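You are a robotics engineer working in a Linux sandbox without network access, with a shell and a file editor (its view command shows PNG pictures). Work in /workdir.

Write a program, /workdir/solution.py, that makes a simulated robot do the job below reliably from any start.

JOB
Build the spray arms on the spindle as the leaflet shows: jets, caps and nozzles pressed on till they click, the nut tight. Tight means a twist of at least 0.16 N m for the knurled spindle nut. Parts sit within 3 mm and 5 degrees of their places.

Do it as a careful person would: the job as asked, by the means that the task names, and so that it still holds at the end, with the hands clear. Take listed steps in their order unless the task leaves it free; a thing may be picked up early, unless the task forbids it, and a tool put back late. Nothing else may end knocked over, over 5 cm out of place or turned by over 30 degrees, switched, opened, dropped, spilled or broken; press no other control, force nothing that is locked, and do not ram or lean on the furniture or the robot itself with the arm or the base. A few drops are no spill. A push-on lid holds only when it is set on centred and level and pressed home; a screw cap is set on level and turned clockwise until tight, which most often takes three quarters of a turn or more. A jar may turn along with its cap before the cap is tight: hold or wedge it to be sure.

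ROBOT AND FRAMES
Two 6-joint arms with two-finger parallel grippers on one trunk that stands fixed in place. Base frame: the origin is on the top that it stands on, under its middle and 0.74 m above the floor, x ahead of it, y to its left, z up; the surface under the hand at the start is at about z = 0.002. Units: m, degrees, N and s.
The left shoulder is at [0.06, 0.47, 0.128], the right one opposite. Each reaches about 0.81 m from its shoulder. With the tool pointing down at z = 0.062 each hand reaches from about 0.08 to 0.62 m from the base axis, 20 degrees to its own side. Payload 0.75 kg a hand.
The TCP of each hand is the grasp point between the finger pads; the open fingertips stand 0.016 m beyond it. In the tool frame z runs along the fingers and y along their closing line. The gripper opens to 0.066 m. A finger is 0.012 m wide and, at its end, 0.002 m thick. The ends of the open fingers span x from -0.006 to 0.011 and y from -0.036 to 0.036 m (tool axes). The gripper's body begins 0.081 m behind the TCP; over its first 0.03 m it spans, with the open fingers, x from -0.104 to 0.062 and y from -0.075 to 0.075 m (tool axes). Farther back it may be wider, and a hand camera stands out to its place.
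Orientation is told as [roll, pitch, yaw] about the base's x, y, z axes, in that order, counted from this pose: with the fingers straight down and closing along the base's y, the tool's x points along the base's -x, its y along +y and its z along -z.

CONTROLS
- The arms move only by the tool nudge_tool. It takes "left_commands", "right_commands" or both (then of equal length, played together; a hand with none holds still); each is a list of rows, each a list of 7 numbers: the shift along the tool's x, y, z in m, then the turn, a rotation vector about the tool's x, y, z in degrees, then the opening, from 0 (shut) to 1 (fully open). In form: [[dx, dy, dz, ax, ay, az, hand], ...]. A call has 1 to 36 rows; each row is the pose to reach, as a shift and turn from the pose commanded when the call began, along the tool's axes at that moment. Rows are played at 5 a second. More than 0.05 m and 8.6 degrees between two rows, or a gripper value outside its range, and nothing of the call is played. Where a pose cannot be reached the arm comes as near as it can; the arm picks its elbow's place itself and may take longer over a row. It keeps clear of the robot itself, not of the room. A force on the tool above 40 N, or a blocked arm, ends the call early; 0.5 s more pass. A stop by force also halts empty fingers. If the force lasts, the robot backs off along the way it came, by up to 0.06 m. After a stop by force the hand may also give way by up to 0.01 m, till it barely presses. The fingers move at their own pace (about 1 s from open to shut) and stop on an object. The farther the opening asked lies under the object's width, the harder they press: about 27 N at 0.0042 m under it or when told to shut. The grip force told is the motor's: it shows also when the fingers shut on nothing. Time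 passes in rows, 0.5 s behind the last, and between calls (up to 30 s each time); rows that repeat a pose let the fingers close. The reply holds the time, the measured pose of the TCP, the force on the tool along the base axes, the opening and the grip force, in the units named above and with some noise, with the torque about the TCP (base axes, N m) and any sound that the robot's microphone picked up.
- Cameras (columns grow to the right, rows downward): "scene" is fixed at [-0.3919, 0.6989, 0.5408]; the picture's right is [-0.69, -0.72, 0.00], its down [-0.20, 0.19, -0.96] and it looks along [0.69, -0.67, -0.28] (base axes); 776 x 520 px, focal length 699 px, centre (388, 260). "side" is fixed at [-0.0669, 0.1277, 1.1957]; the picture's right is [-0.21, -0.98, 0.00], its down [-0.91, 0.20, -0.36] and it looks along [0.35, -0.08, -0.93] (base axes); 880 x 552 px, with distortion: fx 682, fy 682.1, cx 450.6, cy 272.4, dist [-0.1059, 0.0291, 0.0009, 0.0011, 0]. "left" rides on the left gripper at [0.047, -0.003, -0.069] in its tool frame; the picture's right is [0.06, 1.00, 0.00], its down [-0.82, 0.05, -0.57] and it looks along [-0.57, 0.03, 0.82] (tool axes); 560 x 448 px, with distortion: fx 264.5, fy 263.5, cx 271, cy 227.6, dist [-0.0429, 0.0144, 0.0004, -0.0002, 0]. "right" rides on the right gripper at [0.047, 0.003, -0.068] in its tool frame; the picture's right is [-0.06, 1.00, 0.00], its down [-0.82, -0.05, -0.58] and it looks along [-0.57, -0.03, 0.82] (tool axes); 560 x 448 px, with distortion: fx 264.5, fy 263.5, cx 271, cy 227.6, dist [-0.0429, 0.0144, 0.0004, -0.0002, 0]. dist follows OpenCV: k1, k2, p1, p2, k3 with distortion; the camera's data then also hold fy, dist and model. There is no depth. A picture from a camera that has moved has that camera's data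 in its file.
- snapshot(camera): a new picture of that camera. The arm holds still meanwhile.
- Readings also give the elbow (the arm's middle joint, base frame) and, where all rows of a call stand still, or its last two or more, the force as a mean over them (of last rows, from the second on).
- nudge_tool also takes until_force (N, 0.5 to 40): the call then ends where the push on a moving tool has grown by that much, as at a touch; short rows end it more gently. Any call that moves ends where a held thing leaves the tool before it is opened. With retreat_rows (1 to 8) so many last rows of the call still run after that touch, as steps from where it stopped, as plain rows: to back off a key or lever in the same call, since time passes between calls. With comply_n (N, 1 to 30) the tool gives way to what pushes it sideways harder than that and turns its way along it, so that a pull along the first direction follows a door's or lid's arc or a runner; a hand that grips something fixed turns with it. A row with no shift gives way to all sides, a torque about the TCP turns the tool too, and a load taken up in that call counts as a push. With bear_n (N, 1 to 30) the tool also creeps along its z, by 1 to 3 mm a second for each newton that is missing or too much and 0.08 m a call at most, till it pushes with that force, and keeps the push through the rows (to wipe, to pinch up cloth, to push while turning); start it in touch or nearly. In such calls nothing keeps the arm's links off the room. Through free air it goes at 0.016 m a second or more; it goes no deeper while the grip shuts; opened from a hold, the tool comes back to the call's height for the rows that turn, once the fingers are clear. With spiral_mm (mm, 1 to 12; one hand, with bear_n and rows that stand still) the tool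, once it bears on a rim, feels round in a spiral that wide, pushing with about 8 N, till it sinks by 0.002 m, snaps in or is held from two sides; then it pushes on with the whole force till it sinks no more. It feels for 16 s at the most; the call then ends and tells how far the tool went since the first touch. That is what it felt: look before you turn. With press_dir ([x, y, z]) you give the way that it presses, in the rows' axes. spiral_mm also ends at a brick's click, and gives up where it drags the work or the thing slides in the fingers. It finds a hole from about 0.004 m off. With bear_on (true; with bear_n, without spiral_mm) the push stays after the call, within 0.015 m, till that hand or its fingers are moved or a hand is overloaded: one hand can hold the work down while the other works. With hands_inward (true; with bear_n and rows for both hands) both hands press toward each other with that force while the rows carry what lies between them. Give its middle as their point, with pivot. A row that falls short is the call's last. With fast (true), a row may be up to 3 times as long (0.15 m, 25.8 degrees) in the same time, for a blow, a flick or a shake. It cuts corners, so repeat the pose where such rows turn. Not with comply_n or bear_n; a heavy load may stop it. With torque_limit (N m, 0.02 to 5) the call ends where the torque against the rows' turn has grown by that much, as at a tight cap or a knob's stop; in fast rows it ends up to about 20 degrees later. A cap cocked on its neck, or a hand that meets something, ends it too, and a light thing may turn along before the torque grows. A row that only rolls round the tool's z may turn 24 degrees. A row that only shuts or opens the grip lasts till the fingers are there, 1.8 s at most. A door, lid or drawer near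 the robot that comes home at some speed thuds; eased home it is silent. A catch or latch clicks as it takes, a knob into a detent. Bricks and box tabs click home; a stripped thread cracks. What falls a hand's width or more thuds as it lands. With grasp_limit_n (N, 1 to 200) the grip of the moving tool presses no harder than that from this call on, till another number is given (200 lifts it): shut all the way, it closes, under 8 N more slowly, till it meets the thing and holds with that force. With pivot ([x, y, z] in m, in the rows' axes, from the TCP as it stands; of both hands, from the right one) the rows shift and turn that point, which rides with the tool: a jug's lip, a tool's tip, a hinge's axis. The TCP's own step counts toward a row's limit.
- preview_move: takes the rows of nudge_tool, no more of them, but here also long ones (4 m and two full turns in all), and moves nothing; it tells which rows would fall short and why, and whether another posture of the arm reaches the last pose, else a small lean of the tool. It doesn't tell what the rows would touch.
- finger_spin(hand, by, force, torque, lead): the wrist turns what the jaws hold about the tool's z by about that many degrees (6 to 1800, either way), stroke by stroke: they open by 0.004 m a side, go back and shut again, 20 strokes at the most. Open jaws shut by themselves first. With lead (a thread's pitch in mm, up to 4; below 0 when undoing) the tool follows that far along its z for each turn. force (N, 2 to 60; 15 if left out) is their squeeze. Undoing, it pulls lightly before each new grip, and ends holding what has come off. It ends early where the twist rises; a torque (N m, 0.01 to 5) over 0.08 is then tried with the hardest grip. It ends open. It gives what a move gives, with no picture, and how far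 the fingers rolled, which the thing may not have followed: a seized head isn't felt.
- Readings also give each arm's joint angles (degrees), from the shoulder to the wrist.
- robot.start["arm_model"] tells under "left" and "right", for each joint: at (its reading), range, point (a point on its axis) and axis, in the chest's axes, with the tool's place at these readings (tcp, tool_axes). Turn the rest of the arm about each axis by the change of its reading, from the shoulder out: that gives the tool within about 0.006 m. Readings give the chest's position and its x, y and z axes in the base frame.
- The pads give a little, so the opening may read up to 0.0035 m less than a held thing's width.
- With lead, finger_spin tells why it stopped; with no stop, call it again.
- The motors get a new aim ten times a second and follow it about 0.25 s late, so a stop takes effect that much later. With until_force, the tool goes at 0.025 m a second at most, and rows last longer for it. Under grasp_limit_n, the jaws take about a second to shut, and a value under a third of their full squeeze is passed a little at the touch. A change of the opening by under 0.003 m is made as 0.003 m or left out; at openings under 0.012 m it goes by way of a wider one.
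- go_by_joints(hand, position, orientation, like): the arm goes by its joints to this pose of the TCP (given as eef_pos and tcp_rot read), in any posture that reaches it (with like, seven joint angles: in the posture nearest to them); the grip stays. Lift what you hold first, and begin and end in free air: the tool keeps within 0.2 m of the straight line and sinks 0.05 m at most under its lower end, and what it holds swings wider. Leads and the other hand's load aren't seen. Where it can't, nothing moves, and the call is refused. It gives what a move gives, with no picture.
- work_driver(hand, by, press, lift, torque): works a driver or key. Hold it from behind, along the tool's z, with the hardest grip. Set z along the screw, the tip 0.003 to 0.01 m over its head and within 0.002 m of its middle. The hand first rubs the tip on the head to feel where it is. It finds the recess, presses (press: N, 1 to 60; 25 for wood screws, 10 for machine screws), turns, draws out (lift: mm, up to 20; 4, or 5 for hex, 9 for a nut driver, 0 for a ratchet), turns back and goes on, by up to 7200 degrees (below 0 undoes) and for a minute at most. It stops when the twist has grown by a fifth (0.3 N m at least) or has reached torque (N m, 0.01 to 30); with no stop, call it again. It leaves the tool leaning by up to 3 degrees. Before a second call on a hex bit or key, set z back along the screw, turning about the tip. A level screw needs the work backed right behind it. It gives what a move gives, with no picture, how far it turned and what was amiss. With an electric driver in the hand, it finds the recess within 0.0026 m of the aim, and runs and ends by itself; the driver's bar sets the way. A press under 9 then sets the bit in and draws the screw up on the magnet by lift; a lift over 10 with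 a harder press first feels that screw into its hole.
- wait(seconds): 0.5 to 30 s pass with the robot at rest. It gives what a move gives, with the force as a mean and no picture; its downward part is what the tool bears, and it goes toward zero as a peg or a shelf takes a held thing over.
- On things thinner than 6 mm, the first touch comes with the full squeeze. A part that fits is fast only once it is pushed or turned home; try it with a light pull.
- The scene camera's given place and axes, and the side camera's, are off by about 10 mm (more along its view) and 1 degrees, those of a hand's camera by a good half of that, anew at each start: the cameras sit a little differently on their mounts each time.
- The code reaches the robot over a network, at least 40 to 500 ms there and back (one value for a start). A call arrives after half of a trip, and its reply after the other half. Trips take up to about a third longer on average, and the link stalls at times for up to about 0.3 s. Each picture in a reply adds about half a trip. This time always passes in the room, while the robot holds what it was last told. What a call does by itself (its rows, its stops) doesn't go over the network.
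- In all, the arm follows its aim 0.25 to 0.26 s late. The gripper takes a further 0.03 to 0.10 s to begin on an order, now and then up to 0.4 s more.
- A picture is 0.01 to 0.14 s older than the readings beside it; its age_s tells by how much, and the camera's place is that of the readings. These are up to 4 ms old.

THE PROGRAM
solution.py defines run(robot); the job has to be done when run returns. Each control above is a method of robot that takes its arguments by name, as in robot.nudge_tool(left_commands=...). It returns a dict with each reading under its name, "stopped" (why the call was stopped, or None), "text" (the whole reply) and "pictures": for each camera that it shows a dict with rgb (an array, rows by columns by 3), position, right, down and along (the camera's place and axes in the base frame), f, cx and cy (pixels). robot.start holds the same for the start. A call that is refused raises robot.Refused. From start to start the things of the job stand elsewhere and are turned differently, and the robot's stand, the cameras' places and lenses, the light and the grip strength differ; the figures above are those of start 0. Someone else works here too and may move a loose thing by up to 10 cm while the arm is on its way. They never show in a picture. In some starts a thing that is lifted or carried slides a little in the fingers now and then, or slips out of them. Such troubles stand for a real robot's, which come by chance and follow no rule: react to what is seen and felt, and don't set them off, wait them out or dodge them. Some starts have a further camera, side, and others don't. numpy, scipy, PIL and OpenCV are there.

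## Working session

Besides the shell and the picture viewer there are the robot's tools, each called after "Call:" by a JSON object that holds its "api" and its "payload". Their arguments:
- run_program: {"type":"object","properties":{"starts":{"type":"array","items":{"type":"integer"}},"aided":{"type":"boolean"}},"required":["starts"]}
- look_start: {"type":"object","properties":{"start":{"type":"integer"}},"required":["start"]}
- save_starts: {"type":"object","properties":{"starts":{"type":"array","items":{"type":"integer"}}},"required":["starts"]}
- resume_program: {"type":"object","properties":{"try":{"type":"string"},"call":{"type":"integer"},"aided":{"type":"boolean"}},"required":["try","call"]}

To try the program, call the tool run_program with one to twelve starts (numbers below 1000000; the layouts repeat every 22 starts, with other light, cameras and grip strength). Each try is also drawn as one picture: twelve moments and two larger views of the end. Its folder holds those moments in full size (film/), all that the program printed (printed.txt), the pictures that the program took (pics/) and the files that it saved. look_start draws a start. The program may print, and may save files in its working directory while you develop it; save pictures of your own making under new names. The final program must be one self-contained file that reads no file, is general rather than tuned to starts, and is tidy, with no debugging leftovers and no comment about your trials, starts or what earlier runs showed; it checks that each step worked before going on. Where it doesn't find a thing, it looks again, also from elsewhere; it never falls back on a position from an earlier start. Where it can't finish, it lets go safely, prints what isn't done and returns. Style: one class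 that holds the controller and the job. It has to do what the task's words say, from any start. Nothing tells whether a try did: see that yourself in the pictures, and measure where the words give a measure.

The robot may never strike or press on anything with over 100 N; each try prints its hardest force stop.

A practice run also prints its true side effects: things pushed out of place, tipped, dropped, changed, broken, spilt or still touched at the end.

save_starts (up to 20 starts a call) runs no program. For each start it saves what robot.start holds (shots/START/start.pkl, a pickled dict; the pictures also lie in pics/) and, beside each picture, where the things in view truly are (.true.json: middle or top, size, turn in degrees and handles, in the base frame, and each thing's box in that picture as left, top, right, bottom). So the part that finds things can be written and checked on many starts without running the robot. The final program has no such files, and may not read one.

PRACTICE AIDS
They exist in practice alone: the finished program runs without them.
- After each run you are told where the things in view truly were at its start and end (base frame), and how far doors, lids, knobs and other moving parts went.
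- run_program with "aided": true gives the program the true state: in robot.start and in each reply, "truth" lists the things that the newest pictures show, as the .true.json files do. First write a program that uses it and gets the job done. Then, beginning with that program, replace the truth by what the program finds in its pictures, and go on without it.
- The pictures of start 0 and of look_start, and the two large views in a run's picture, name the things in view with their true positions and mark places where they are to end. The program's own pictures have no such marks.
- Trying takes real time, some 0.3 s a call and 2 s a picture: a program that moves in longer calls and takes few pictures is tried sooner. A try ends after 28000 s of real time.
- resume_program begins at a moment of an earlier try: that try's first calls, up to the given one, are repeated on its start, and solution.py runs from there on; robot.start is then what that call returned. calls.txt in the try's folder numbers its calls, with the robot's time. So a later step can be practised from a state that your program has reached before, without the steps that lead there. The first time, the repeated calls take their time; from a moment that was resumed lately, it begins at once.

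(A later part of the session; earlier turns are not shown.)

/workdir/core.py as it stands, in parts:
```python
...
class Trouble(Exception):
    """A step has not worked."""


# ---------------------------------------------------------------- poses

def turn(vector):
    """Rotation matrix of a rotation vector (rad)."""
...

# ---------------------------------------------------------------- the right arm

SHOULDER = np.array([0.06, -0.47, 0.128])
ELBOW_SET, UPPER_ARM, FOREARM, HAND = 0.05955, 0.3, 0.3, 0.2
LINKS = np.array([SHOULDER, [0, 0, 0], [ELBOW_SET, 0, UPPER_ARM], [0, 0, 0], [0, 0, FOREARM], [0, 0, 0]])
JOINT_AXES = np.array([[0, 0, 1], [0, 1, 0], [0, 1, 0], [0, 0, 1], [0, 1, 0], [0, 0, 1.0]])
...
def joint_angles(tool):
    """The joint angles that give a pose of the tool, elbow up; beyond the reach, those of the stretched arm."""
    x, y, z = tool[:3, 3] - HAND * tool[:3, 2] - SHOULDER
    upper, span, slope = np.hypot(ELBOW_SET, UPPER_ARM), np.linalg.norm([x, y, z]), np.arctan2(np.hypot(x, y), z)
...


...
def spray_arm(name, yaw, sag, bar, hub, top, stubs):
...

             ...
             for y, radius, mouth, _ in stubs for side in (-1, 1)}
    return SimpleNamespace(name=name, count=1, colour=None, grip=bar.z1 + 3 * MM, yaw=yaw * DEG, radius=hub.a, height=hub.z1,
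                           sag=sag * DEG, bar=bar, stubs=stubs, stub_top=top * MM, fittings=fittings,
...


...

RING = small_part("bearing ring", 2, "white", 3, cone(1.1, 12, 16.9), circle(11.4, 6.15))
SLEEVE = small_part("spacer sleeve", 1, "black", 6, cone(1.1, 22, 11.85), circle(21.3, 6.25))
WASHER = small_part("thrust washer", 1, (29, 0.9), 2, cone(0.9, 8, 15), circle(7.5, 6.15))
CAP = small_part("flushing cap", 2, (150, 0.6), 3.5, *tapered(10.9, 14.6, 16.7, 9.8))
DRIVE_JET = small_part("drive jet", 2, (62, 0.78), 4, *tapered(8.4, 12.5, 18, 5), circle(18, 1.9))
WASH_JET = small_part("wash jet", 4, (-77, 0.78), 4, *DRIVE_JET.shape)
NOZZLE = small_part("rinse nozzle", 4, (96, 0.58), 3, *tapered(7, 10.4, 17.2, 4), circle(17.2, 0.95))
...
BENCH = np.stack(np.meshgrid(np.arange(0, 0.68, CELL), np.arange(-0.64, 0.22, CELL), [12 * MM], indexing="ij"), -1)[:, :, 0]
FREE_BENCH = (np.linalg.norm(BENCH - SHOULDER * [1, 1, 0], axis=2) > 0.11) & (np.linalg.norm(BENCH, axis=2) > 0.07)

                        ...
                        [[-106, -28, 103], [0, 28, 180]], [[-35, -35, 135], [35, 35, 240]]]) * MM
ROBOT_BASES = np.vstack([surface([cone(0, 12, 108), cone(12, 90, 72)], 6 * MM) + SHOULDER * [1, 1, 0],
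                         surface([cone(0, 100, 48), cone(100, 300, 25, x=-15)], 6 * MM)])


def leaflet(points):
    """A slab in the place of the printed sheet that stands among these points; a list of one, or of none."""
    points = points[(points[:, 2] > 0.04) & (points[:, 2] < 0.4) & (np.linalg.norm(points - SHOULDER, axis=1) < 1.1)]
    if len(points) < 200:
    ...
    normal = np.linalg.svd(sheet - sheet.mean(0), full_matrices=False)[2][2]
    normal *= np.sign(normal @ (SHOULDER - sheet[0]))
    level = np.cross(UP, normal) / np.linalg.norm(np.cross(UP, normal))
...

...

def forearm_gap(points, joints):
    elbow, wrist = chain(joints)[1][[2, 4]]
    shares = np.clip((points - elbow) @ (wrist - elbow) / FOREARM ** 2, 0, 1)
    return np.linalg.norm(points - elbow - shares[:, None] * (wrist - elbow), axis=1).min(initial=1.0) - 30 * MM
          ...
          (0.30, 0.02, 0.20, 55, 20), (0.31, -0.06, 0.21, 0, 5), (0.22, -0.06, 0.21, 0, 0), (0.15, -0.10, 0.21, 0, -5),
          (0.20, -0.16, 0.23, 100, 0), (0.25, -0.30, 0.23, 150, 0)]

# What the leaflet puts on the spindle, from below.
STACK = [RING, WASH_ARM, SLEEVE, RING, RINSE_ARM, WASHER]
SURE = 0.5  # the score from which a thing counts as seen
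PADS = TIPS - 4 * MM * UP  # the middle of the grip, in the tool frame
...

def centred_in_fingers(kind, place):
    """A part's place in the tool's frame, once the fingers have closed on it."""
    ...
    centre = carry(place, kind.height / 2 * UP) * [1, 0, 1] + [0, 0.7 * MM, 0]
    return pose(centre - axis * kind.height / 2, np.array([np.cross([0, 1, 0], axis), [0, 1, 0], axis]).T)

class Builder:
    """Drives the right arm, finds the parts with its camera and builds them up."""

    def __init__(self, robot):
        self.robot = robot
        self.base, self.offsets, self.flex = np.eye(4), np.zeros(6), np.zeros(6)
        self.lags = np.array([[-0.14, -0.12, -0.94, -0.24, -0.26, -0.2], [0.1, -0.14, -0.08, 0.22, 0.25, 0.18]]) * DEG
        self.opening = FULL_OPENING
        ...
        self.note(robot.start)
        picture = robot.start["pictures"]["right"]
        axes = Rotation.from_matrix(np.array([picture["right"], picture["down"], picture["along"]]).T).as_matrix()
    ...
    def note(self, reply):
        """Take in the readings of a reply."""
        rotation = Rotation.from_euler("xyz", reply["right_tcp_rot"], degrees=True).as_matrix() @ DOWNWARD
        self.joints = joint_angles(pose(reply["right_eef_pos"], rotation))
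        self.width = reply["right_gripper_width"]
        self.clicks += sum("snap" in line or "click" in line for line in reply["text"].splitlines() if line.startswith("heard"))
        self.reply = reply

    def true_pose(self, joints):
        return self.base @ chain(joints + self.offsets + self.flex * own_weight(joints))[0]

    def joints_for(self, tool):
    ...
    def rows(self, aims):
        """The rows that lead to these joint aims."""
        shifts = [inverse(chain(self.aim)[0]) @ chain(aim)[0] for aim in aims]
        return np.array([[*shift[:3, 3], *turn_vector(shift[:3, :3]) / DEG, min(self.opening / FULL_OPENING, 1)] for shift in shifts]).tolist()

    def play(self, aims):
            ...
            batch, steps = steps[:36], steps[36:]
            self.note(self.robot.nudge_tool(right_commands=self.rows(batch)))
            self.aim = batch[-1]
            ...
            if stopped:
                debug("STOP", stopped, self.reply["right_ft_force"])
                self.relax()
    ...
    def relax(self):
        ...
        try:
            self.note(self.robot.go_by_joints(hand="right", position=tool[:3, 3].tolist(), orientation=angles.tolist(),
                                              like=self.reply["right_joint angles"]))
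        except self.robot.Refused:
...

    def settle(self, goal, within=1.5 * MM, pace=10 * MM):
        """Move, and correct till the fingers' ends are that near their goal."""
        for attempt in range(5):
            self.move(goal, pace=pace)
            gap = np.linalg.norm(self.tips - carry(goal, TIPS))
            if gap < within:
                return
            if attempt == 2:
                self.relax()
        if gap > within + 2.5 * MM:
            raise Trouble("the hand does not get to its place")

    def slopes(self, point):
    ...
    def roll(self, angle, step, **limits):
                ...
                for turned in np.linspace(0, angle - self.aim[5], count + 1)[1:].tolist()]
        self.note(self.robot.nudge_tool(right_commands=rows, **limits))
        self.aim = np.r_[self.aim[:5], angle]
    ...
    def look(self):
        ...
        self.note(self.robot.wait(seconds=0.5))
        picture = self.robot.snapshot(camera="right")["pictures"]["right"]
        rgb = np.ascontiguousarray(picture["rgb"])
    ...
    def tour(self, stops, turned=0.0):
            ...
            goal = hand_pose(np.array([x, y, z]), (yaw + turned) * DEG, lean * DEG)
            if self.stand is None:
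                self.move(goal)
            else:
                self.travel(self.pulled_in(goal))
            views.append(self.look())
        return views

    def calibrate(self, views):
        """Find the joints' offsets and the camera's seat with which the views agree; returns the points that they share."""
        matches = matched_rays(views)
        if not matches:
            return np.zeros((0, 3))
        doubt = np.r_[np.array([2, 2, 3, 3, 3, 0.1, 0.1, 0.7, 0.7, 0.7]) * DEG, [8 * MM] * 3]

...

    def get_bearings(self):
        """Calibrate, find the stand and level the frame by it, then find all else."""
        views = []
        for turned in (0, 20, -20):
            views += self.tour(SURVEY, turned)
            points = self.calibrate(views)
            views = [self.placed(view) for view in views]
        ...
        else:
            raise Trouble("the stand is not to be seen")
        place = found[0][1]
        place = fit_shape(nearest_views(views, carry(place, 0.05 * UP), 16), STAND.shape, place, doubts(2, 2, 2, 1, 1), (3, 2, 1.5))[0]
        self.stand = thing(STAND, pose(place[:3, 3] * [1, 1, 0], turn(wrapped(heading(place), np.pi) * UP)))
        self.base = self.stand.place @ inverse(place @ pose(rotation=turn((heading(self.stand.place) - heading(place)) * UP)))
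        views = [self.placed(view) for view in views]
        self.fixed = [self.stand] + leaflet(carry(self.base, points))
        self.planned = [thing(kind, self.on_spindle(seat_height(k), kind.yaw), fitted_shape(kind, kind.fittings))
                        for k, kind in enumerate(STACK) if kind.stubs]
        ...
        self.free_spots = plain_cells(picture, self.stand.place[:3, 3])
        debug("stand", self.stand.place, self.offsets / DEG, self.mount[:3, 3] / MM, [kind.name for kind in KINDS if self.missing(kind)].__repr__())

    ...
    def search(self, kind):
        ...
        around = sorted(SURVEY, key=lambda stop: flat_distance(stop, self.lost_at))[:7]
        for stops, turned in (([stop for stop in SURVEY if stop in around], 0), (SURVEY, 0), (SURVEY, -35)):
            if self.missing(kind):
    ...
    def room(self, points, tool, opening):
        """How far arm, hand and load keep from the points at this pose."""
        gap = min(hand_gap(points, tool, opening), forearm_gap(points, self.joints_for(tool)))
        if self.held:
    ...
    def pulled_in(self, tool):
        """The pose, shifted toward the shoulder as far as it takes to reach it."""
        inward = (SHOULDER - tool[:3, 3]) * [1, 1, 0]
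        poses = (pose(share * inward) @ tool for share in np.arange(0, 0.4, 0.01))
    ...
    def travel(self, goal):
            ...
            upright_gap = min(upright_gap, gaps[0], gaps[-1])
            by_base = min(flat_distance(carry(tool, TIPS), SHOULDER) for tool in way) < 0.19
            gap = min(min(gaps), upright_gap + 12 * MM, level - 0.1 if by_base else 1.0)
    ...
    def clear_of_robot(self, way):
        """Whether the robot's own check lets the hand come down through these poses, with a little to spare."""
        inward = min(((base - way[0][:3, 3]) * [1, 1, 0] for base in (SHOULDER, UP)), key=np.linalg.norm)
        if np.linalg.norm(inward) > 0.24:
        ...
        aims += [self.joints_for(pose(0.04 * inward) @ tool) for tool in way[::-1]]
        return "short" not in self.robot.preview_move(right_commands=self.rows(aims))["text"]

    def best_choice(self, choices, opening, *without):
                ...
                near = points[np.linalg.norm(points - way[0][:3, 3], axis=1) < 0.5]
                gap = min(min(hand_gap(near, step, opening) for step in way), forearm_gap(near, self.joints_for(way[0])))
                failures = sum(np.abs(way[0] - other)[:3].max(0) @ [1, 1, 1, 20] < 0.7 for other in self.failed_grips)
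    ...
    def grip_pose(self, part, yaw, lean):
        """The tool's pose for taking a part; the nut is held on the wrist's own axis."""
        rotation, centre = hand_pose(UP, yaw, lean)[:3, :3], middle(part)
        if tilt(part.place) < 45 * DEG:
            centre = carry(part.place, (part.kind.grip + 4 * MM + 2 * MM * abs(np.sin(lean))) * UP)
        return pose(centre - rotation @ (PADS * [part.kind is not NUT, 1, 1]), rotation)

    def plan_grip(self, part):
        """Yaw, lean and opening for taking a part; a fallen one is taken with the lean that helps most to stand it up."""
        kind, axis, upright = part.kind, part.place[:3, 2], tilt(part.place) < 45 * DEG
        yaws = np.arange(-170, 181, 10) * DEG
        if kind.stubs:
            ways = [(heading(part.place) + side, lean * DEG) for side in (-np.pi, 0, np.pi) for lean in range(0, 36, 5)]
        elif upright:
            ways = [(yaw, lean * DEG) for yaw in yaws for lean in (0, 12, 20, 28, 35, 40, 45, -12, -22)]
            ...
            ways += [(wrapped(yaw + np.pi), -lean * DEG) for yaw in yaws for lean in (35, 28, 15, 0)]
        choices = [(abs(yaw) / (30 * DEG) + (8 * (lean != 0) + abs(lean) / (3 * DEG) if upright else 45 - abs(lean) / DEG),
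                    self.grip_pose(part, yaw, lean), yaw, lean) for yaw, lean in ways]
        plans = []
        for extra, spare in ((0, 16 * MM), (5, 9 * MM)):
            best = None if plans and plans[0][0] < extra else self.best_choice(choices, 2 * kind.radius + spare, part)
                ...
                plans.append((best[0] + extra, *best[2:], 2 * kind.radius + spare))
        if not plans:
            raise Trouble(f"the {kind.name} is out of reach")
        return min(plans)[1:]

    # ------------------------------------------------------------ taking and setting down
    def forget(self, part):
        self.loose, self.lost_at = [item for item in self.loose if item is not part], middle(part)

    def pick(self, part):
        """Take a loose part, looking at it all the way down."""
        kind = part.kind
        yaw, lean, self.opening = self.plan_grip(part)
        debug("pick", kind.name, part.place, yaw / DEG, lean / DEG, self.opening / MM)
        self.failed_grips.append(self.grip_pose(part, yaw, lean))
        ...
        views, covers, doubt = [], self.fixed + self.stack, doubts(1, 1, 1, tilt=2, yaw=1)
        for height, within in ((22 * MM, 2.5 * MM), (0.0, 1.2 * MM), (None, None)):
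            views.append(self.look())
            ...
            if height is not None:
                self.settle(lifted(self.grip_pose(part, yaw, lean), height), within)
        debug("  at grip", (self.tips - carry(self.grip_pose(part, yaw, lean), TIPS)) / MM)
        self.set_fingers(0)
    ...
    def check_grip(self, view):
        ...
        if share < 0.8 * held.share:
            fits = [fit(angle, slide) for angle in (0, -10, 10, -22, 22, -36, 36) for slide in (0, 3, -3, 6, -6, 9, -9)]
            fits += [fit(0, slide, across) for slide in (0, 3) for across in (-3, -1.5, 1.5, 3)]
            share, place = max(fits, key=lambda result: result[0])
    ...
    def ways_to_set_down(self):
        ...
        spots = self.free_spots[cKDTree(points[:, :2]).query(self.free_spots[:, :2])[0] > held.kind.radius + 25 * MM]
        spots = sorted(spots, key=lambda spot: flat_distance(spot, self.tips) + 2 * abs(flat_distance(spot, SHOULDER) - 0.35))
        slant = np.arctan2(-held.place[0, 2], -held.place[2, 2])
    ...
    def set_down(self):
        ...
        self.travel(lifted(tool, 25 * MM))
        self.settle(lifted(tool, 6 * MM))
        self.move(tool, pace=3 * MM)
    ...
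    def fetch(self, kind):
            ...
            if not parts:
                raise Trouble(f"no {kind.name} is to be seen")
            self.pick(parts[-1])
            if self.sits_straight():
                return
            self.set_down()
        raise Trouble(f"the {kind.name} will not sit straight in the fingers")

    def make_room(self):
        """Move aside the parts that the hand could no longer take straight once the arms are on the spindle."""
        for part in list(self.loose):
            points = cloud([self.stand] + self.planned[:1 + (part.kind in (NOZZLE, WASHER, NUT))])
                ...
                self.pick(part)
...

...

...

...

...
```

```bash
cd /workdir && cat off.py; python - <<'E'
import tools
L=tools.readlog('022_start16')
print([(n,name) for n,name,kw,r in L][:12], len(L))
E
```

```text
# offline helpers: rebuild views from a log
from dev import *
from tools import readlog,rgb,sheet,truth
from scipy.spatial import cKDTree
class Replay:
    Refused=Exception
    def __init__(s,run):
        s.L=readlog(run); s.start=s.L[0][3]; s.cur=next(r for n,name,kw,r in s.L if r.get('pictures') and 'right' in r['pictures'])
    def snapshot(s,camera):
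        p=dict(s.cur['pictures']['right']); p['rgb']=rgb(p); return {'pictures':{'right':p}}
def views(run,cal=cal0,only=None):
    R=Replay(run); b=Builder(R); cal(b); V={}
    for n,name,kw,r in R.L:
        if 'right_eef_pos' in r: b.note(r)
        if r.get('pictures') and 'right' in r['pictures'] and (only is None or n in only): R.cur=r; V[n]=b.look(); V[n].n=n; V[n].tool=b.tool
    return b,V
def at(x,y,z,yaw=0): return pose(np.array([x,y,z])/1000,turn([0,0,yaw*DEG]))
def dimfit(fn,x0,views,names,reaches=(4,3,2,1.5,1.5),tint=1.0,covers=()):
    x=np.array(x0,float)
    for reach in reaches:
        obs=[]; sh,pl=fn(x)
        for v in views:
            P,uv,nn=edge_points(v,sh,pl,covers)
            if len(P)<5: continue
            d,s=find_edges(v,uv,nn,reach,tint); J=[]; eye=carry(inverse(pl),v.camera[:3,3])
            for k in range(len(x)):
                y=x.copy(); y[k]+=0.002; sh2,pl2=fn(y)
                P2,_=outline(sh2,carry(inverse(pl2),v.camera[:3,3]),3*np.linalg.norm(eye)/v.lens[0,0])
                dd,ii=cKDTree(P2).query(P); j=((project(v,carry(pl2,P2[ii]))[0]-uv)*nn).sum(1)/0.002; j[dd>2e-5]=0; J.append(j)
            obs.append((np.array(J).T,d,np.clip(s/10,0,1)*(s>2)))
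        J,d,w=[np.concatenate(a) for a in zip(*obs)]; dx=np.zeros(len(x))
        for it in range(8):
            W=w/(1+((d-J@dx)/(reach/4))**2); H=J.T@(J*W[:,None])+np.eye(len(x))*0.3; dx=np.linalg.solve(H,J.T@(W*d))
        x+=dx
    print(' '.join('%s=%.2f'%(n,a) for n,a in zip(names.split(),x)),'inl',round(((abs(d-J@dx)<.7)&(w>0)).mean(),2),len(d))
    return x
def overlay(v,items,s=4,size=None,pad=8):
    im=cv2.resize(v.rgb[:,:,::-1],None,fx=s,fy=s,interpolation=cv2.INTER_CUBIC).copy(); U=[]
    for sh,pl in items:
        P,uv,nn=edge_points(v,sh,pl); U.append(uv)
        for u in uv: cv2.circle(im,tuple(((u+.5)*s).astype(int)),1,(255,0,255),-1)
    U=np.vstack(U)
    if len(U):
        a=np.maximum(U.min(0)-pad,0); b=U.max(0)+pad; im=im[int(a[1]*s):int(b[1]*s),int(a[0]*s):int(b[0]*s)]
    if size: k=min(size[0]/im.shape[1],size[1]/im.shape[0]); im=cv2.resize(im,None,fx=k,fy=k,interpolation=cv2.INTER_AREA if k<1 else cv2.INTER_CUBIC)
    return im
def ground(v,uv,z):
    x=cv2.undistortPoints(np.array([[uv]],float),v.lens,v.dist)[0,0]; d=v.camera[:3,:3]@np.r_[x,1]; return v.camera[:3,3]+d*(z-v.camera[2,3])/d[2]
[(0, 'start'), (1, 'snapshot'), (2, 'go_by_joints'), (3, 'nudge_tool'), (4, 'snapshot'), (5, 'nudge_tool'), (6, 'snapshot'), (7, 'nudge_tool'), (8, 'snapshot'), (9, 'nudge_tool'), (10, 'snapshot'), (11, 'nudge_tool')] 51
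```

View /workdir/shots/16/pics/000_side.png

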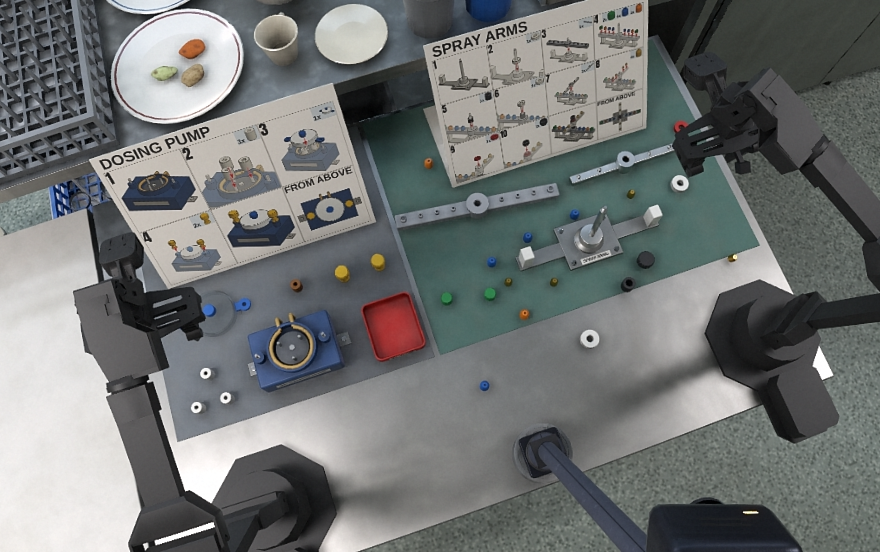

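```bash
cd /workdir && cp -r src old/src032 && python - <<'E'
import re
def sub(f,*pairs):
    s=open('src/'+f).read()
    for a,b in zip(pairs[::2],pairs[1::2]):
        assert s.count(a)==1,(f,a,s.count(a))
        s=s.replace(a,b)
    open('src/'+f,'w').write(s)
sub('1_head.py','''    """A step has not worked."""
''','''    """A step has not worked."""


class Hopeless(Trouble):
    """A step cannot work, however often it is tried."""
''')
sub('2_arm.py','''# ---------------------------------------------------------------- the right arm

SHOULDER = np.array([0.06, -0.47, 0.128])
''','''# ---------------------------------------------------------------- an arm, told from its shoulder

SHOULDERS = {"right": np.array([0.06, -0.47, 0.128]), "left": np.array([0.06, 0.47, 0.128])}
''','LINKS = np.array([SHOULDER, [0, 0, 0],','LINKS = np.array([[0, 0, 0], [0, 0, 0],',
'HAND * tool[:3, 2] - SHOULDER','HAND * tool[:3, 2]')
sub('5_find.py',
'FREE_BENCH = (np.linalg.norm(BENCH - SHOULDER * [1, 1, 0], axis=2)','FREE_BENCH = (np.linalg.norm(BENCH - SHOULDERS["right"] * [1, 1, 0], axis=2)',
'grip=bar.z1 + 3 * MM, yaw=yaw','grip=6 * MM, yaw=yaw',
'"white", 3, cone','"white", 2.5, cone','"black", 6, cone','"black", 4, cone','(150, 0.6), 3.5,','(150, 0.6), 3,',
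'(62, 0.78), 4,','(62, 0.78), 3.5,','(-77, 0.78), 4,','(-77, 0.78), 3.5,')
sub('6_plan.py','''ROBOT_BASES = np.vstack([surface([cone(0, 12, 108), cone(12, 90, 72)], 6 * MM) + SHOULDER * [1, 1, 0],
                         surface([cone(0, 100, 48), cone(100, 300, 25, x=-15)], 6 * MM)])''',
'''ROBOT_BASES = np.vstack([surface([cone(0, 12, 108), cone(12, 90, 72)], 6 * MM) + SHOULDERS["right"] * [1, 1, 0],
                         surface([cone(0, 100, 48), cone(100, 300, 25, x=-15)], 6 * MM)])''',
'def leaflet(points):','def leaflet(points, eye):',
'''"""A slab in the place of the printed sheet that stands among these points; a list of one, or of none."""''',
'''"""A slab in the place of the printed sheet that stands among these points, facing the eye; a list of one, or of none."""''',
'np.linalg.norm(points - SHOULDER, axis=1) < 1.1','np.linalg.norm(points - eye, axis=1) < 1.1',
'normal @ (SHOULDER - sheet[0])','normal @ (eye - sheet[0])',
'''def forearm_gap(points, joints):
    elbow, wrist = chain(joints)[1][[2, 4]]
''','''def forearm_gap(points, base, joints):
    elbow, wrist = carry(base, chain(joints)[1][[2, 4]])
''')
sub('7_survey.py','''(0.20, -0.16, 0.23, 100, 0), (0.25, -0.30, 0.23, 150, 0)]
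''','''(0.20, -0.16, 0.23, 100, 0), (0.25, -0.30, 0.23, 150, 0)]
SURVEYS = {"right": SURVEY,
           "left": [(x, -y, max(z, 0.2), -yaw, lean) for x, y, z, yaw, lean in SURVEY[1:8] + SURVEY[11:23]]
           + [(0.20, -0.04, 0.22, -55, 15), (0.26, -0.07, 0.21, -75, 25), (0.33, -0.05, 0.21, -90, 20)]}
''','''    return pose(centre - axis * kind.height / 2, np.array([np.cross([0, 1, 0], axis), [0, 1, 0], axis]).T)''',
'''    rotation = np.array([np.cross([0, 1, 0], axis), [0, 1, 0], axis]).T
    return pose(centre - axis * kind.height / 2, rotation @ turn(np.pi / 2 * crosswise(kind, place) * UP))''',
'''def centred_in_fingers(''','''def crosswise(kind, place):
    """Whether a part at that place in the tool's frame is an arm that runs between the fingers."""
    return bool(kind.stubs) and abs(place[1, 1]) < 0.7


def centred_in_fingers(''')
sub('8_control.py','''    """Drives the right arm, finds the parts with its camera and builds them up."""

    def __init__(self, robot):
        self.robot = robot
        self.base, self.offsets, self.flex = np.eye(4), np.zeros(6), np.zeros(6)
''','''    """Drives one of the robot's arms, finds the parts with its camera and builds them up."""

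    def __init__(self, robot, side):
        self.robot, self.side, self.shoulder, self.helper = robot, side, SHOULDERS[side], None
        self.base, self.offsets, self.flex = pose(self.shoulder), np.zeros(6), np.zeros(6)
''','robot.start["pictures"]["right"]','robot.start["pictures"][side]',
'''        rotation = Rotation.from_euler("xyz", reply["right_tcp_rot"], degrees=True).as_matrix() @ DOWNWARD
        self.joints = joint_angles(pose(reply["right_eef_pos"], rotation))
        self.width = reply["right_gripper_width"]
''','''        self.reply = reply
        rotation = Rotation.from_euler("xyz", self.reading("tcp_rot"), degrees=True).as_matrix() @ DOWNWARD
        self.joints = joint_angles(pose(self.reading("eef_pos") - self.shoulder, rotation))
        self.width = self.reading("gripper_width")
''','''startswith("heard"))
        self.reply = reply
''','''startswith("heard"))

    def reading(self, name):
        return self.reply[f"{self.side}_{name}"]
''','''        """The rows that lead to these joint aims."""
        shifts = [inverse(chain(self.aim)[0]) @ chain(aim)[0] for aim in aims]
        return np.array([[*shift[:3, 3], *turn_vector(shift[:3, :3]) / DEG, min(self.opening / FULL_OPENING, 1)] for shift in shifts]).tolist()
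''','''        """The rows that lead to these joint aims, as an argument for the robot."""
        shifts = [inverse(chain(self.aim)[0]) @ chain(aim)[0] for aim in aims]
        rows = [[*shift[:3, 3], *turn_vector(shift[:3, :3]) / DEG, min(self.opening / FULL_OPENING, 1)] for shift in shifts]
        return {f"{self.side}_commands": np.array(rows).tolist()}
''','nudge_tool(right_commands=self.rows(batch))','nudge_tool(**self.rows(batch))',
'debug("STOP", stopped, self.reply["right_ft_force"])','debug("STOP", stopped, self.reading("ft_force"))',
'''go_by_joints(hand="right", position=tool[:3, 3].tolist(), orientation=angles.tolist(),
                                              like=self.reply["right_joint angles"]))''',
'''go_by_joints(hand=self.side, position=(tool[:3, 3] + self.shoulder).tolist(),
                                              orientation=angles.tolist(), like=self.reading("joint angles")))''',
'self.robot.snapshot(camera="right")["pictures"]["right"]','self.robot.snapshot(camera=self.side)["pictures"][self.side]',
'nudge_tool(right_commands=rows, **limits)','nudge_tool(**{f"{self.side}_commands": rows}, **limits)',
'''    def settle(self, goal, within=1.5 * MM, pace=10 * MM):
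        """Move, and correct till the fingers' ends are that near their goal."""
        for attempt in range(5):
            self.move(goal, pace=pace)
            gap = np.linalg.norm(self.tips - carry(goal, TIPS))
            if gap < within:
                return
            if attempt == 2:
                self.relax()
        if gap > within + 2.5 * MM:
            raise Trouble("the hand does not get to its place")
''','''    def settle(self, goal, sideways=2 * MM, upright=2.5 * MM):
        """Come down to a pose, and correct till the fingers' ends are that near it."""
        target, bias = carry(goal, TIPS), np.zeros(3)
        self.move(goal, pace=10 * MM)
        for _ in range(9):
            aside, above = np.linalg.norm(self.miss(TIPS, target)), self.tips[2] - target[2]
            debug("    settle", (self.tips - target) / MM)
            if aside > 4 * MM or above < -upright - 0.4 * MM:
                bias += 0.5 * (target - self.tips)
                self.move(lifted(goal, 12 * MM), pose(bias) @ goal, pace=10 * MM)
            elif aside > sideways:
                self.slacken()
                self.trim(TIPS, target, 0.7 * sideways)
            elif above < upright or self.sink(above):
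                return
        raise Trouble("the hand does not get to its place")
''')
sub('9_job.py','''    def get_bearings(self):
        """Calibrate, find the stand and level the frame by it, then find all else."""
        views = []
        for turned in (0, 20, -20):
            views += self.tour(SURVEY, turned)
''','''    def get_bearings(self):
        """Calibrate, then find the stand, by which the frame is set, and the leaflet; returns the views."""
        views = []
        for turned in (0, 20, -20):
            views += self.tour(SURVEYS[self.side], turned)
''','''            raise Trouble("the stand is not to be seen")''','''            raise Hopeless("the stand is not to be seen")''',
'''        self.stand = thing(STAND, pose(place[:3, 3] * [1, 1, 0], turn(wrapped(heading(place), np.pi) * UP)))
        self.base = self.stand.place @ inverse(place @ pose(rotation=turn((heading(self.stand.place) - heading(place)) * UP)))
        views = [self.placed(view) for view in views]
        self.fixed = [self.stand] + leaflet(carry(self.base, points))
        self.planned''','''        if self.stand is None:
            self.stand = thing(STAND, pose(place[:3, 3] * [1, 1, 0], turn(wrapped(heading(place), np.pi) * UP)))
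            self.fixed.append(self.stand)
        half_turns = round((heading(self.stand.place) - heading(place)) / np.pi)
        levelling = self.stand.place @ inverse(place @ pose(rotation=turn(half_turns * np.pi * UP)))
        self.base, points = levelling @ self.base, carry(levelling, points)
        self.fixed += leaflet(points[cKDTree(cloud(self.fixed)).query(points)[0] > 20 * MM], self.shoulder)
        debug("bearings", found[0][0], len(points), place, self.offsets / DEG, self.mount[:3, 3] / MM, *[item.place for item in self.fixed])
        return [self.placed(view) for view in views]

    def find_all(self):
        views = self.get_bearings()
        self.planned''',
'''        debug("stand", self.stand.place, self.offsets / DEG, self.mount[:3, 3] / MM, [kind''','''        debug("missing", [kind''',
'''(SURVEY, 0), (SURVEY, -35)):''','''(SURVEY, 0), (SURVEY, -35), (SURVEY, 35)):''',
'forearm_gap(points, self.joints_for(tool)))','forearm_gap(points, self.base, self.joints_for(tool)))',
'inward = (SHOULDER - tool[:3, 3])','inward = (self.shoulder - tool[:3, 3])',
'flat_distance(carry(tool, TIPS), SHOULDER)','flat_distance(carry(tool, TIPS), self.shoulder)',
'for base in (SHOULDER, UP))','for base in (self.shoulder, UP))',
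'preview_move(right_commands=self.rows(aims))','preview_move(**self.rows(aims))',
'forearm_gap(near, self.joints_for(way[0])))','forearm_gap(near, self.base, self.joints_for(way[0])))',
'''        rotation, centre = hand_pose(UP, yaw, lean)[:3, :3], middle(part)
        if tilt(part.place) < 45 * DEG:
            centre = carry(part.place, (part.kind.grip + 4 * MM + 2 * MM * abs(np.sin(lean))) * UP)
        return pose(centre - rotation @ (PADS * [part.kind is not NUT, 1, 1]), rotation)
''','''        kind, rotation, centre = part.kind, hand_pose(UP, yaw, lean)[:3, :3], middle(part)
        if tilt(part.place) < 45 * DEG:
            over_bar = kind.stubs and not crosswise(kind, rotation.T @ part.place[:3, :3])
            grip = kind.bar.z1 + 2.5 * MM if over_bar else kind.grip
            centre = carry(part.place, (grip + 4 * MM + 2 * MM * abs(np.sin(lean))) * UP)
        return pose(centre - rotation @ (PADS * [kind is not NUT, 1, 1]), rotation)
''','''        """Yaw, lean and opening for taking a part; a fallen one is taken with the lean that helps most to stand it up."""
''','''        """Yaw, lean and opening for taking a part, or None.

        An arm is best taken deep, beside its bar; a fallen part with the lean that helps most to stand it up.
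        """
''','''            ways = [(heading(part.place) + side, lean * DEG) for side in (-np.pi, 0, np.pi) for lean in range(0, 36, 5)]
''','''            ways = [(heading(part.place) + side * DEG, lean * DEG) for side in range(-180, 181, 90) for lean in range(0, 36, 5)]
''','''        choices = [(abs(yaw) / (30 * DEG) + (8 * (lean != 0) + abs(lean) / (3 * DEG) if upright else 45 - abs(lean) / DEG),
                    self.grip_pose(part, yaw, lean), yaw, lean) for yaw, lean in ways]
''','''        choices = [(abs(yaw) / (30 * DEG) + (8 * (lean != 0) + abs(lean) / (3 * DEG) if upright else 45 - abs(lean) / DEG)
                    + (20 * abs(np.cos(yaw - heading(part.place))) if kind.stubs else 0), self.grip_pose(part, yaw, lean), yaw, lean)
                   for yaw, lean in ways]
''','''        if not plans:
            raise Trouble(f"the {kind.name} is out of reach")
        return min(plans)[1:]
''','''        return min(plans)[1:] if plans else None
''','''        self.loose, self.lost_at = [item for item in self.loose if item is not part], middle(part)
''','''        self.loose[:], self.lost_at = [item for item in self.loose if item is not part], middle(part)
''','''    def pick(self, part):
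        """Take a loose part, looking at it all the way down."""
        kind = part.kind
        yaw, lean, self.opening = self.plan_grip(part)
''','''    def pick(self, part, plan):
        """Take a loose part, looking at it all the way down."""
        kind, (yaw, lean, self.opening) = part.kind, plan
''','''((22 * MM, 2.5 * MM), (0.0, 1.2 * MM), (None, None))''','''((22 * MM, 2.5 * MM), (0.0, 1.3 * MM), (None, None))''',
'''lean), height), within)
''','''lean), height), within, within)
''','''            fits = [fit(angle, slide) for angle in (0, -10, 10, -22, 22, -36, 36) for slide in (0, 3, -3, 6, -6, 9, -9)]
''','''            angles = np.array([0, -10, 10, -22, 22, -36, 36]) * (0.3 if crosswise(held.kind, held.gripped) else 1)
            fits = [fit(angle, slide) for angle in angles for slide in (0, 3, -3, 6, -6, 9, -9)]
''','abs(flat_distance(spot, SHOULDER) - 0.35))','abs(flat_distance(spot, SHOULDERS["right"]) - 0.35))',
'''                raise Trouble(f"no {kind.name} is to be seen")
            self.pick(parts[-1])
            if self.sits_straight():
                return
            self.set_down()
        raise Trouble(f"the {kind.name} will not sit straight in the fingers")

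    def make_room(self):
        """Move aside the parts that the hand could no longer take straight once the arms are on the spindle."""
        for part in list(self.loose):
            points = cloud([self.stand] + self.planned[:1 + (part.kind in (NOZZLE, WASHER, NUT))])
            tools = (self.grip_pose(part, yaw * DEG, 0.0) for yaw in range(-120, 181, 20))
            if not part.kind.stubs and all(hand_gap(points, tool, 2 * part.kind.radius + 16 * MM) < 10 * MM for tool in tools):
                self.pick(part)
                self.set_down()
''','''                raise Hopeless(f"no {kind.name} is to be seen")
            plan = self.plan_grip(parts[-1])
            if not plan:
                self.call_helper(parts[-1])
                continue
            self.pick(parts[-1], plan)
            if self.sits_straight():
                return
            self.set_down()
        raise Trouble(f"the {kind.name} will not sit straight in the fingers")

    def relocate(self, part):
        """Move a loose part to a free spot."""
        plan = any(item is part for item in self.loose) and self.plan_grip(part)
        if plan:
            self.pick(part, plan)
            self.set_down()

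    def call_helper(self, part):
        """Have the left hand bring a part that the right one cannot take."""
        self.withdraw()
        helper = self.helper or Builder(self.robot, "left")
        for shared in ("stand", "fixed", "planned", "loose", "stack", "clutter", "free_spots"):
            setattr(helper, shared, getattr(self, shared))
        helper.relax()
        if self.helper or helper.attempt(helper.get_bearings, 2):
            self.helper = helper
            helper.attempt(partial(helper.relocate, part), 4)
        helper.attempt(helper.withdraw, 3)
        self.lost_at = middle(part)
        if any(item is part for item in self.loose) and not self.plan_grip(part):
            self.forget(part)
            raise Trouble(f"the {part.kind.name} is out of reach")

    def make_room(self):
        """Move the parts that the hand could not take straight once the arms are on the spindle, or not at all."""
        for part in [item for item in self.loose if not item.kind.stubs]:
            points = cloud([self.stand] + self.planned[:1 + (part.kind in (NOZZLE, WASHER, NUT))])
            tools = (self.grip_pose(part, yaw * DEG, 0.0) for yaw in range(-120, 181, 20))
            if all(hand_gap(points, tool, 2 * part.kind.radius + 16 * MM) < 10 * MM for tool in tools):
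                self.relocate(part)
            elif flat_distance(middle(part), self.shoulder) > 0.68 and not self.plan_grip(part):
                self.call_helper(part)
''','''        yaws = [yaw for yaw in (kind.yaw, kind.yaw - np.pi) if self.reaches(self.holding_at(self.on_spindle(SPINDLE_TOP + 30 * MM, yaw)))]
        if not yaws:
            raise Trouble(f"the {kind.name} sits too slanted in the fingers")
        yaw = yaws[0]
''','''        tools = {yaw: self.holding_at(self.on_spindle(SPINDLE_TOP + 30 * MM, yaw)) for yaw in (kind.yaw, kind.yaw - np.pi)}
        ways = [(2 * abs(heading(tool)) + abs(heading(tool) - heading(self.tool)), yaw) for yaw, tool in tools.items() if self.reaches(tool)]
        if not ways:
            raise Trouble(f"the {kind.name} sits too slanted in the fingers")
        yaw = min(ways)[1]
''','''((9 * MM, 2 * MM), (4 * MM, 0.9 * MM)):''','''((11 * MM, 2 * MM), (5 * MM, 0.9 * MM)):''',
'''on_spindle(SPINDLE_TOP + 18 * MM, yaw)''','''on_spindle(SPINDLE_TOP + 20 * MM, yaw)''',
'''self.settle(self.true_pose(joints), 2 * MM)''','''self.settle(self.true_pose(joints), 3 * MM)''',
'''            self.settle(astride(*way, error), 1 * MM, 3 * MM)
''','''            self.slacken()
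            self.trim(TIPS, carry(astride(*way, error), TIPS), 1 * MM)
''','''heading(self.tool), 0.0), 1.2 * MM)''','''heading(self.tool), 0.0), 1 * MM, 2 * MM)''',
'''self.settle(lifted(tool, 6 * MM))''','''self.settle(lifted(tool, 7 * MM), 3 * MM)''',
'''self.robot.finger_spin(hand="right",''','''self.robot.finger_spin(hand=self.side,''',
'''("find the stand and the parts", self.get_bearings)''','''("find the stand and the parts", self.find_all)''',
'''                debug("TROUBLE", trouble)
''','''                debug("TROUBLE", trouble)
                if isinstance(trouble, Hopeless):
                    break
''','''np.array([0.28, -0.44, 0.26])''','''self.shoulder + [0.22, 0, 0.13]''',
'Builder(robot).build()','Builder(robot, "right").build()')
s=open('src/9_job.py').read()
s=s.replace('self.reply["right_torque"]','self.reading("torque")').replace('self.reply["right_ft_force"]','self.reading("ft_force")')
open('src/9_job.py','w').write(s)
s=open('devstate.py').read()
s=s.replace("if k not in('robot','reply')}","if k not in('robot','reply','helper')}")
s=s.replace("b.robot=robot; b.reply=robot.start\n","b.robot=robot; b.reply=robot.start; b.helper=None\n    if 'side' not in st: b.side,b.shoulder='right',core.SHOULDERS['right']; b.base=b.base@core.pose(b.shoulder)\n")
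s=s.replace("b.reply['right_ft_force']","b.reading('ft_force')").replace("dict(n=r.n,fn=fr.f_code.co_name,","dict(n=r.n,side=b.side,fn=fr.f_code.co_name,")
open('devstate.py','w').write(s)
E
sh build.sh; grep -n "SHOULDER\b\|\"right" core.py; python -m pyflakes core.py 2>/dev/null | head; python -c "import core"
```

```text
73:SHOULDERS = {"right": np.array([0.06, -0.47, 0.128]), "left": np.array([0.06, 0.47, 0.128])}
509:FREE_BENCH = (np.linalg.norm(BENCH - SHOULDERS["right"] * [1, 1, 0], axis=2) > 0.11) & (np.linalg.norm(BENCH, axis=2) > 0.07)
647:ROBOT_BASES = np.vstack([surface([cone(0, 12, 108), cone(12, 90, 72)], 6 * MM) + SHOULDERS["right"] * [1, 1, 0],
723:SURVEYS = {"right": SURVEY,
762:        axes = Rotation.from_matrix(np.array([picture["right"], picture["down"], picture["along"]]).T).as_matrix()
1270:        spots = sorted(spots, key=lambda spot: flat_distance(spot, self.tips) + 2 * abs(flat_distance(spot, SHOULDERS["right"]) - 0.35))
1703:    Builder(robot, "right").build()
```

```bash
cd /workdir && python - <<'E'
import tools,os
f=[f'shots/{s}/pics/000_side.png' for s in range(40) if os.path.exists(f'shots/{s}/pics/000_side.png')][:6]
print(f); tools.sheet(f,2,'tmp/a.png',.85)
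E
```

```text
['shots/0/pics/000_side.png', 'shots/1/pics/000_side.png', 'shots/2/pics/000_side.png', 'shots/3/pics/000_side.png', 'shots/4/pics/000_side.png', 'shots/5/pics/000_side.png']
```

View /workdir/tmp/a.png

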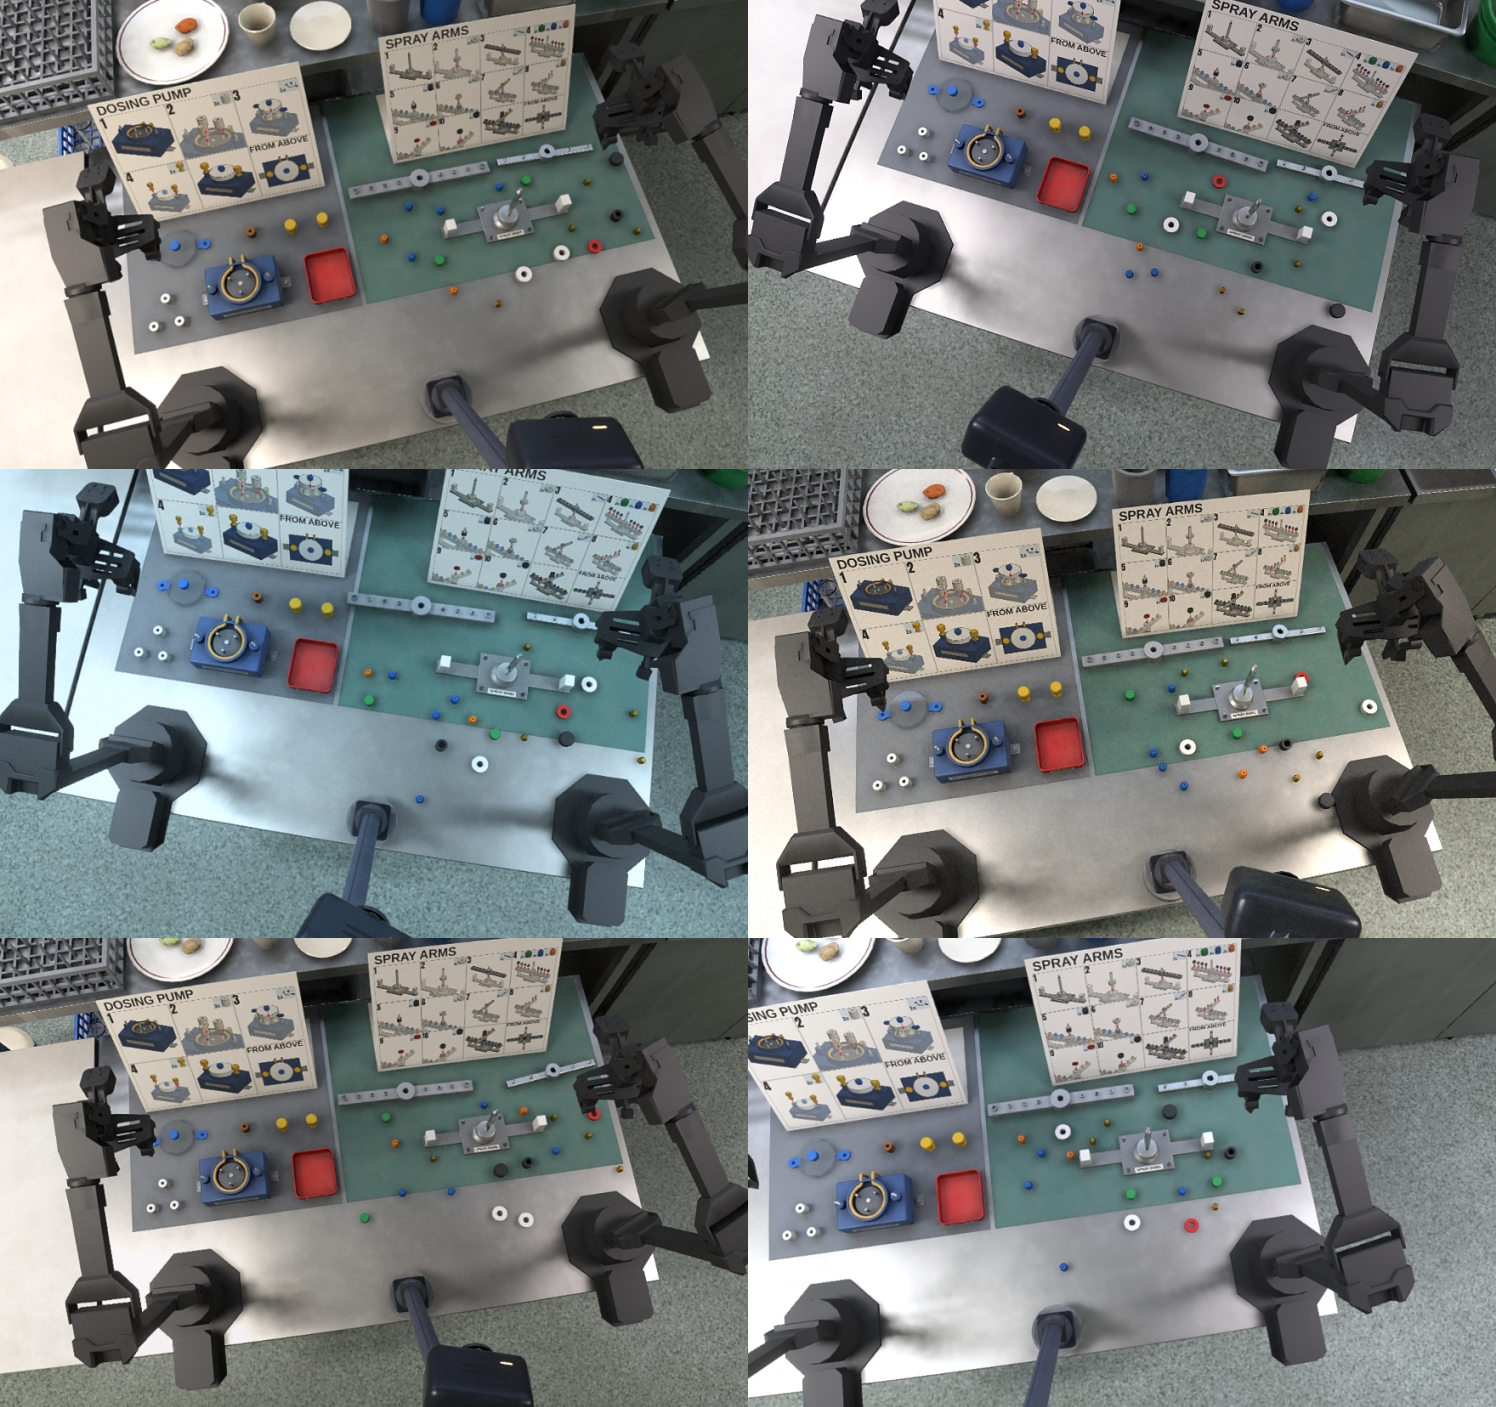

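Call:
{"api": "run_program", "payload": {"starts": [16,35]}}

```text
start 16: the program ran to its end; ended at 1694 s after 1138 calls; force stops 0; side effects: none; picture: runs/033_start16/film.png
truly, at the start (base frame, m): bearing ring middle [0.162, -0.159, 0.006], turned -55.0 degrees; wash arm middle [0.477, -0.051, 0.015], turned -97.0 degrees; spacer sleeve middle [0.234, -0.265, 0.013], turned 158.0 degrees; bearing ring middle [0.394, -0.45, 0.008], turned -46.0 degrees; rinse arm middle [0.47, -0.36, 0.017], turned -89.0 degrees; thrust washer middle [0.51, -0.51, 0.007], turned 85.0 degrees; drive jet middle [0.598, 0.009, 0.011], turned -167.0 degrees; wash jet middle [0.385, -0.121, 0.011], turned -6.0 degrees; wash jet middle [0.361, -0.039, 0.011], turned -13.0 degrees; wash jet middle [0.145, 0.053, 0.009], turned 107.0 degrees; wash jet middle [0.401, -0.225, 0.011], turned 71.0 degrees; drive jet middle [0.245, -0.061, 0.011], turned 104.0 degrees; flushing cap middle [0.32, 0.065, 0.01], turned 30.0 degrees; flushing cap middle [0.302, -0.014, 0.01], turned 3.0 degrees; rinse nozzle middle [0.314, -0.055, 0.011], turned 25.0 degrees; rinse nozzle middle [0.285, -0.136, 0.011], turned -129.0 degrees
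truly, at the end (base frame, m): bearing ring middle [0.342, -0.23, 0.048], turned -54.0 degrees; wash arm middle [0.342, -0.23, 0.067], turned -89.0 degrees; spacer sleeve middle [0.342, -0.23, 0.091], turned 166.0 degrees; bearing ring middle [0.342, -0.23, 0.108], turned -48.0 degrees; rinse arm middle [0.342, -0.23, 0.129], turned 179.0 degrees; thrust washer middle [0.342, -0.23, 0.148], turned 83.0 degrees; drive jet middle [0.34, -0.118, 0.081], turned -126.0 degrees; wash jet middle [0.341, -0.15, 0.081], turned 74.0 degrees; wash jet middle [0.343, -0.31, 0.081], turned 75.0 degrees; wash jet middle [0.343, -0.278, 0.081], turned -160.0 degrees; wash jet middle [0.341, -0.182, 0.081], turned -18.0 degrees; drive jet middle [0.344, -0.342, 0.081], turned 104.0 degrees; flushing cap middle [0.344, -0.376, 0.08], turned 28.0 degrees; flushing cap middle [0.34, -0.084, 0.08], turned 3.0 degrees; rinse nozzle middle [0.442, -0.232, 0.139], turned 95.0 degrees; rinse nozzle middle [0.242, -0.228, 0.138], turned -30.0 degrees
Trouble: the rinse nozzle has shifted in the fingers
The spray arms are built.

start 35: the program ran to its end; ended at 1300 s after 1018 calls; force stops 0; side effects: none; picture: runs/033_start35/film.png
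truly, at the start (base frame, m): bearing ring middle [0.171, -0.217, 0.006], turned 33.0 degrees; wash arm middle [0.485, -0.062, 0.015], turned -90.0 degrees; spacer sleeve middle [0.253, -0.072, 0.013], turned -59.0 degrees; bearing ring middle [0.309, -0.493, 0.008], turned -128.0 degrees; rinse arm middle [0.462, -0.366, 0.017], turned 73.0 degrees; thrust washer middle [0.351, -0.436, 0.007], turned -10.0 degrees; drive jet middle [0.092, -0.316, 0.009], turned 132.0 degrees; wash jet middle [0.305, 0.049, 0.011], turned 90.0 degrees; wash jet middle [0.436, 0.055, 0.011], turned 131.0 degrees; wash jet middle [0.247, -0.35, 0.011], turned 132.0 degrees; wash jet middle [0.287, -0.339, 0.011], turned -134.0 degrees; drive jet middle [0.312, -0.059, 0.011], turned -118.0 degrees; flushing cap middle [0.425, -0.207, 0.01], turned 177.0 degrees; flushing cap middle [0.421, 0.006, 0.01], turned -163.0 degrees; rinse nozzle middle [0.24, -0.245, 0.011], turned -118.0 degrees; rinse nozzle middle [0.378, -0.533, 0.011], turned 173.0 degrees
truly, at the end (base frame, m): bearing ring middle [0.342, -0.23, 0.108], turned 37.0 degrees; wash arm middle [0.342, -0.23, 0.067], turned -91.0 degrees; spacer sleeve middle [0.342, -0.23, 0.091], turned -60.0 degrees; bearing ring middle [0.342, -0.23, 0.048], turned -126.0 degrees; rinse arm middle [0.342, -0.23, 0.129], turned 0.0 degrees; thrust washer middle [0.342, -0.23, 0.148], turned -89.0 degrees; drive jet middle [0.34, -0.342, 0.081], turned 72.0 degrees; wash jet middle [0.343, -0.182, 0.081], turned -4.0 degrees; wash jet middle [0.341, -0.278, 0.081], turned 160.0 degrees; wash jet middle [0.343, -0.15, 0.081], turned -140.0 degrees; wash jet middle [0.341, -0.31, 0.081], turned -46.0 degrees; drive jet middle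 [0.344, -0.118, 0.081], turned -103.0 degrees; flushing cap middle [0.344, -0.084, 0.08], turned -166.0 degrees; flushing cap middle [0.34, -0.376, 0.08], turned 134.0 degrees; rinse nozzle middle [0.442, -0.23, 0.137], turned -18.0 degrees; rinse nozzle middle [0.243, -0.23, 0.138], turned -105.0 degrees
Trouble: the hand does not get to its place
The spray arms are built.
```

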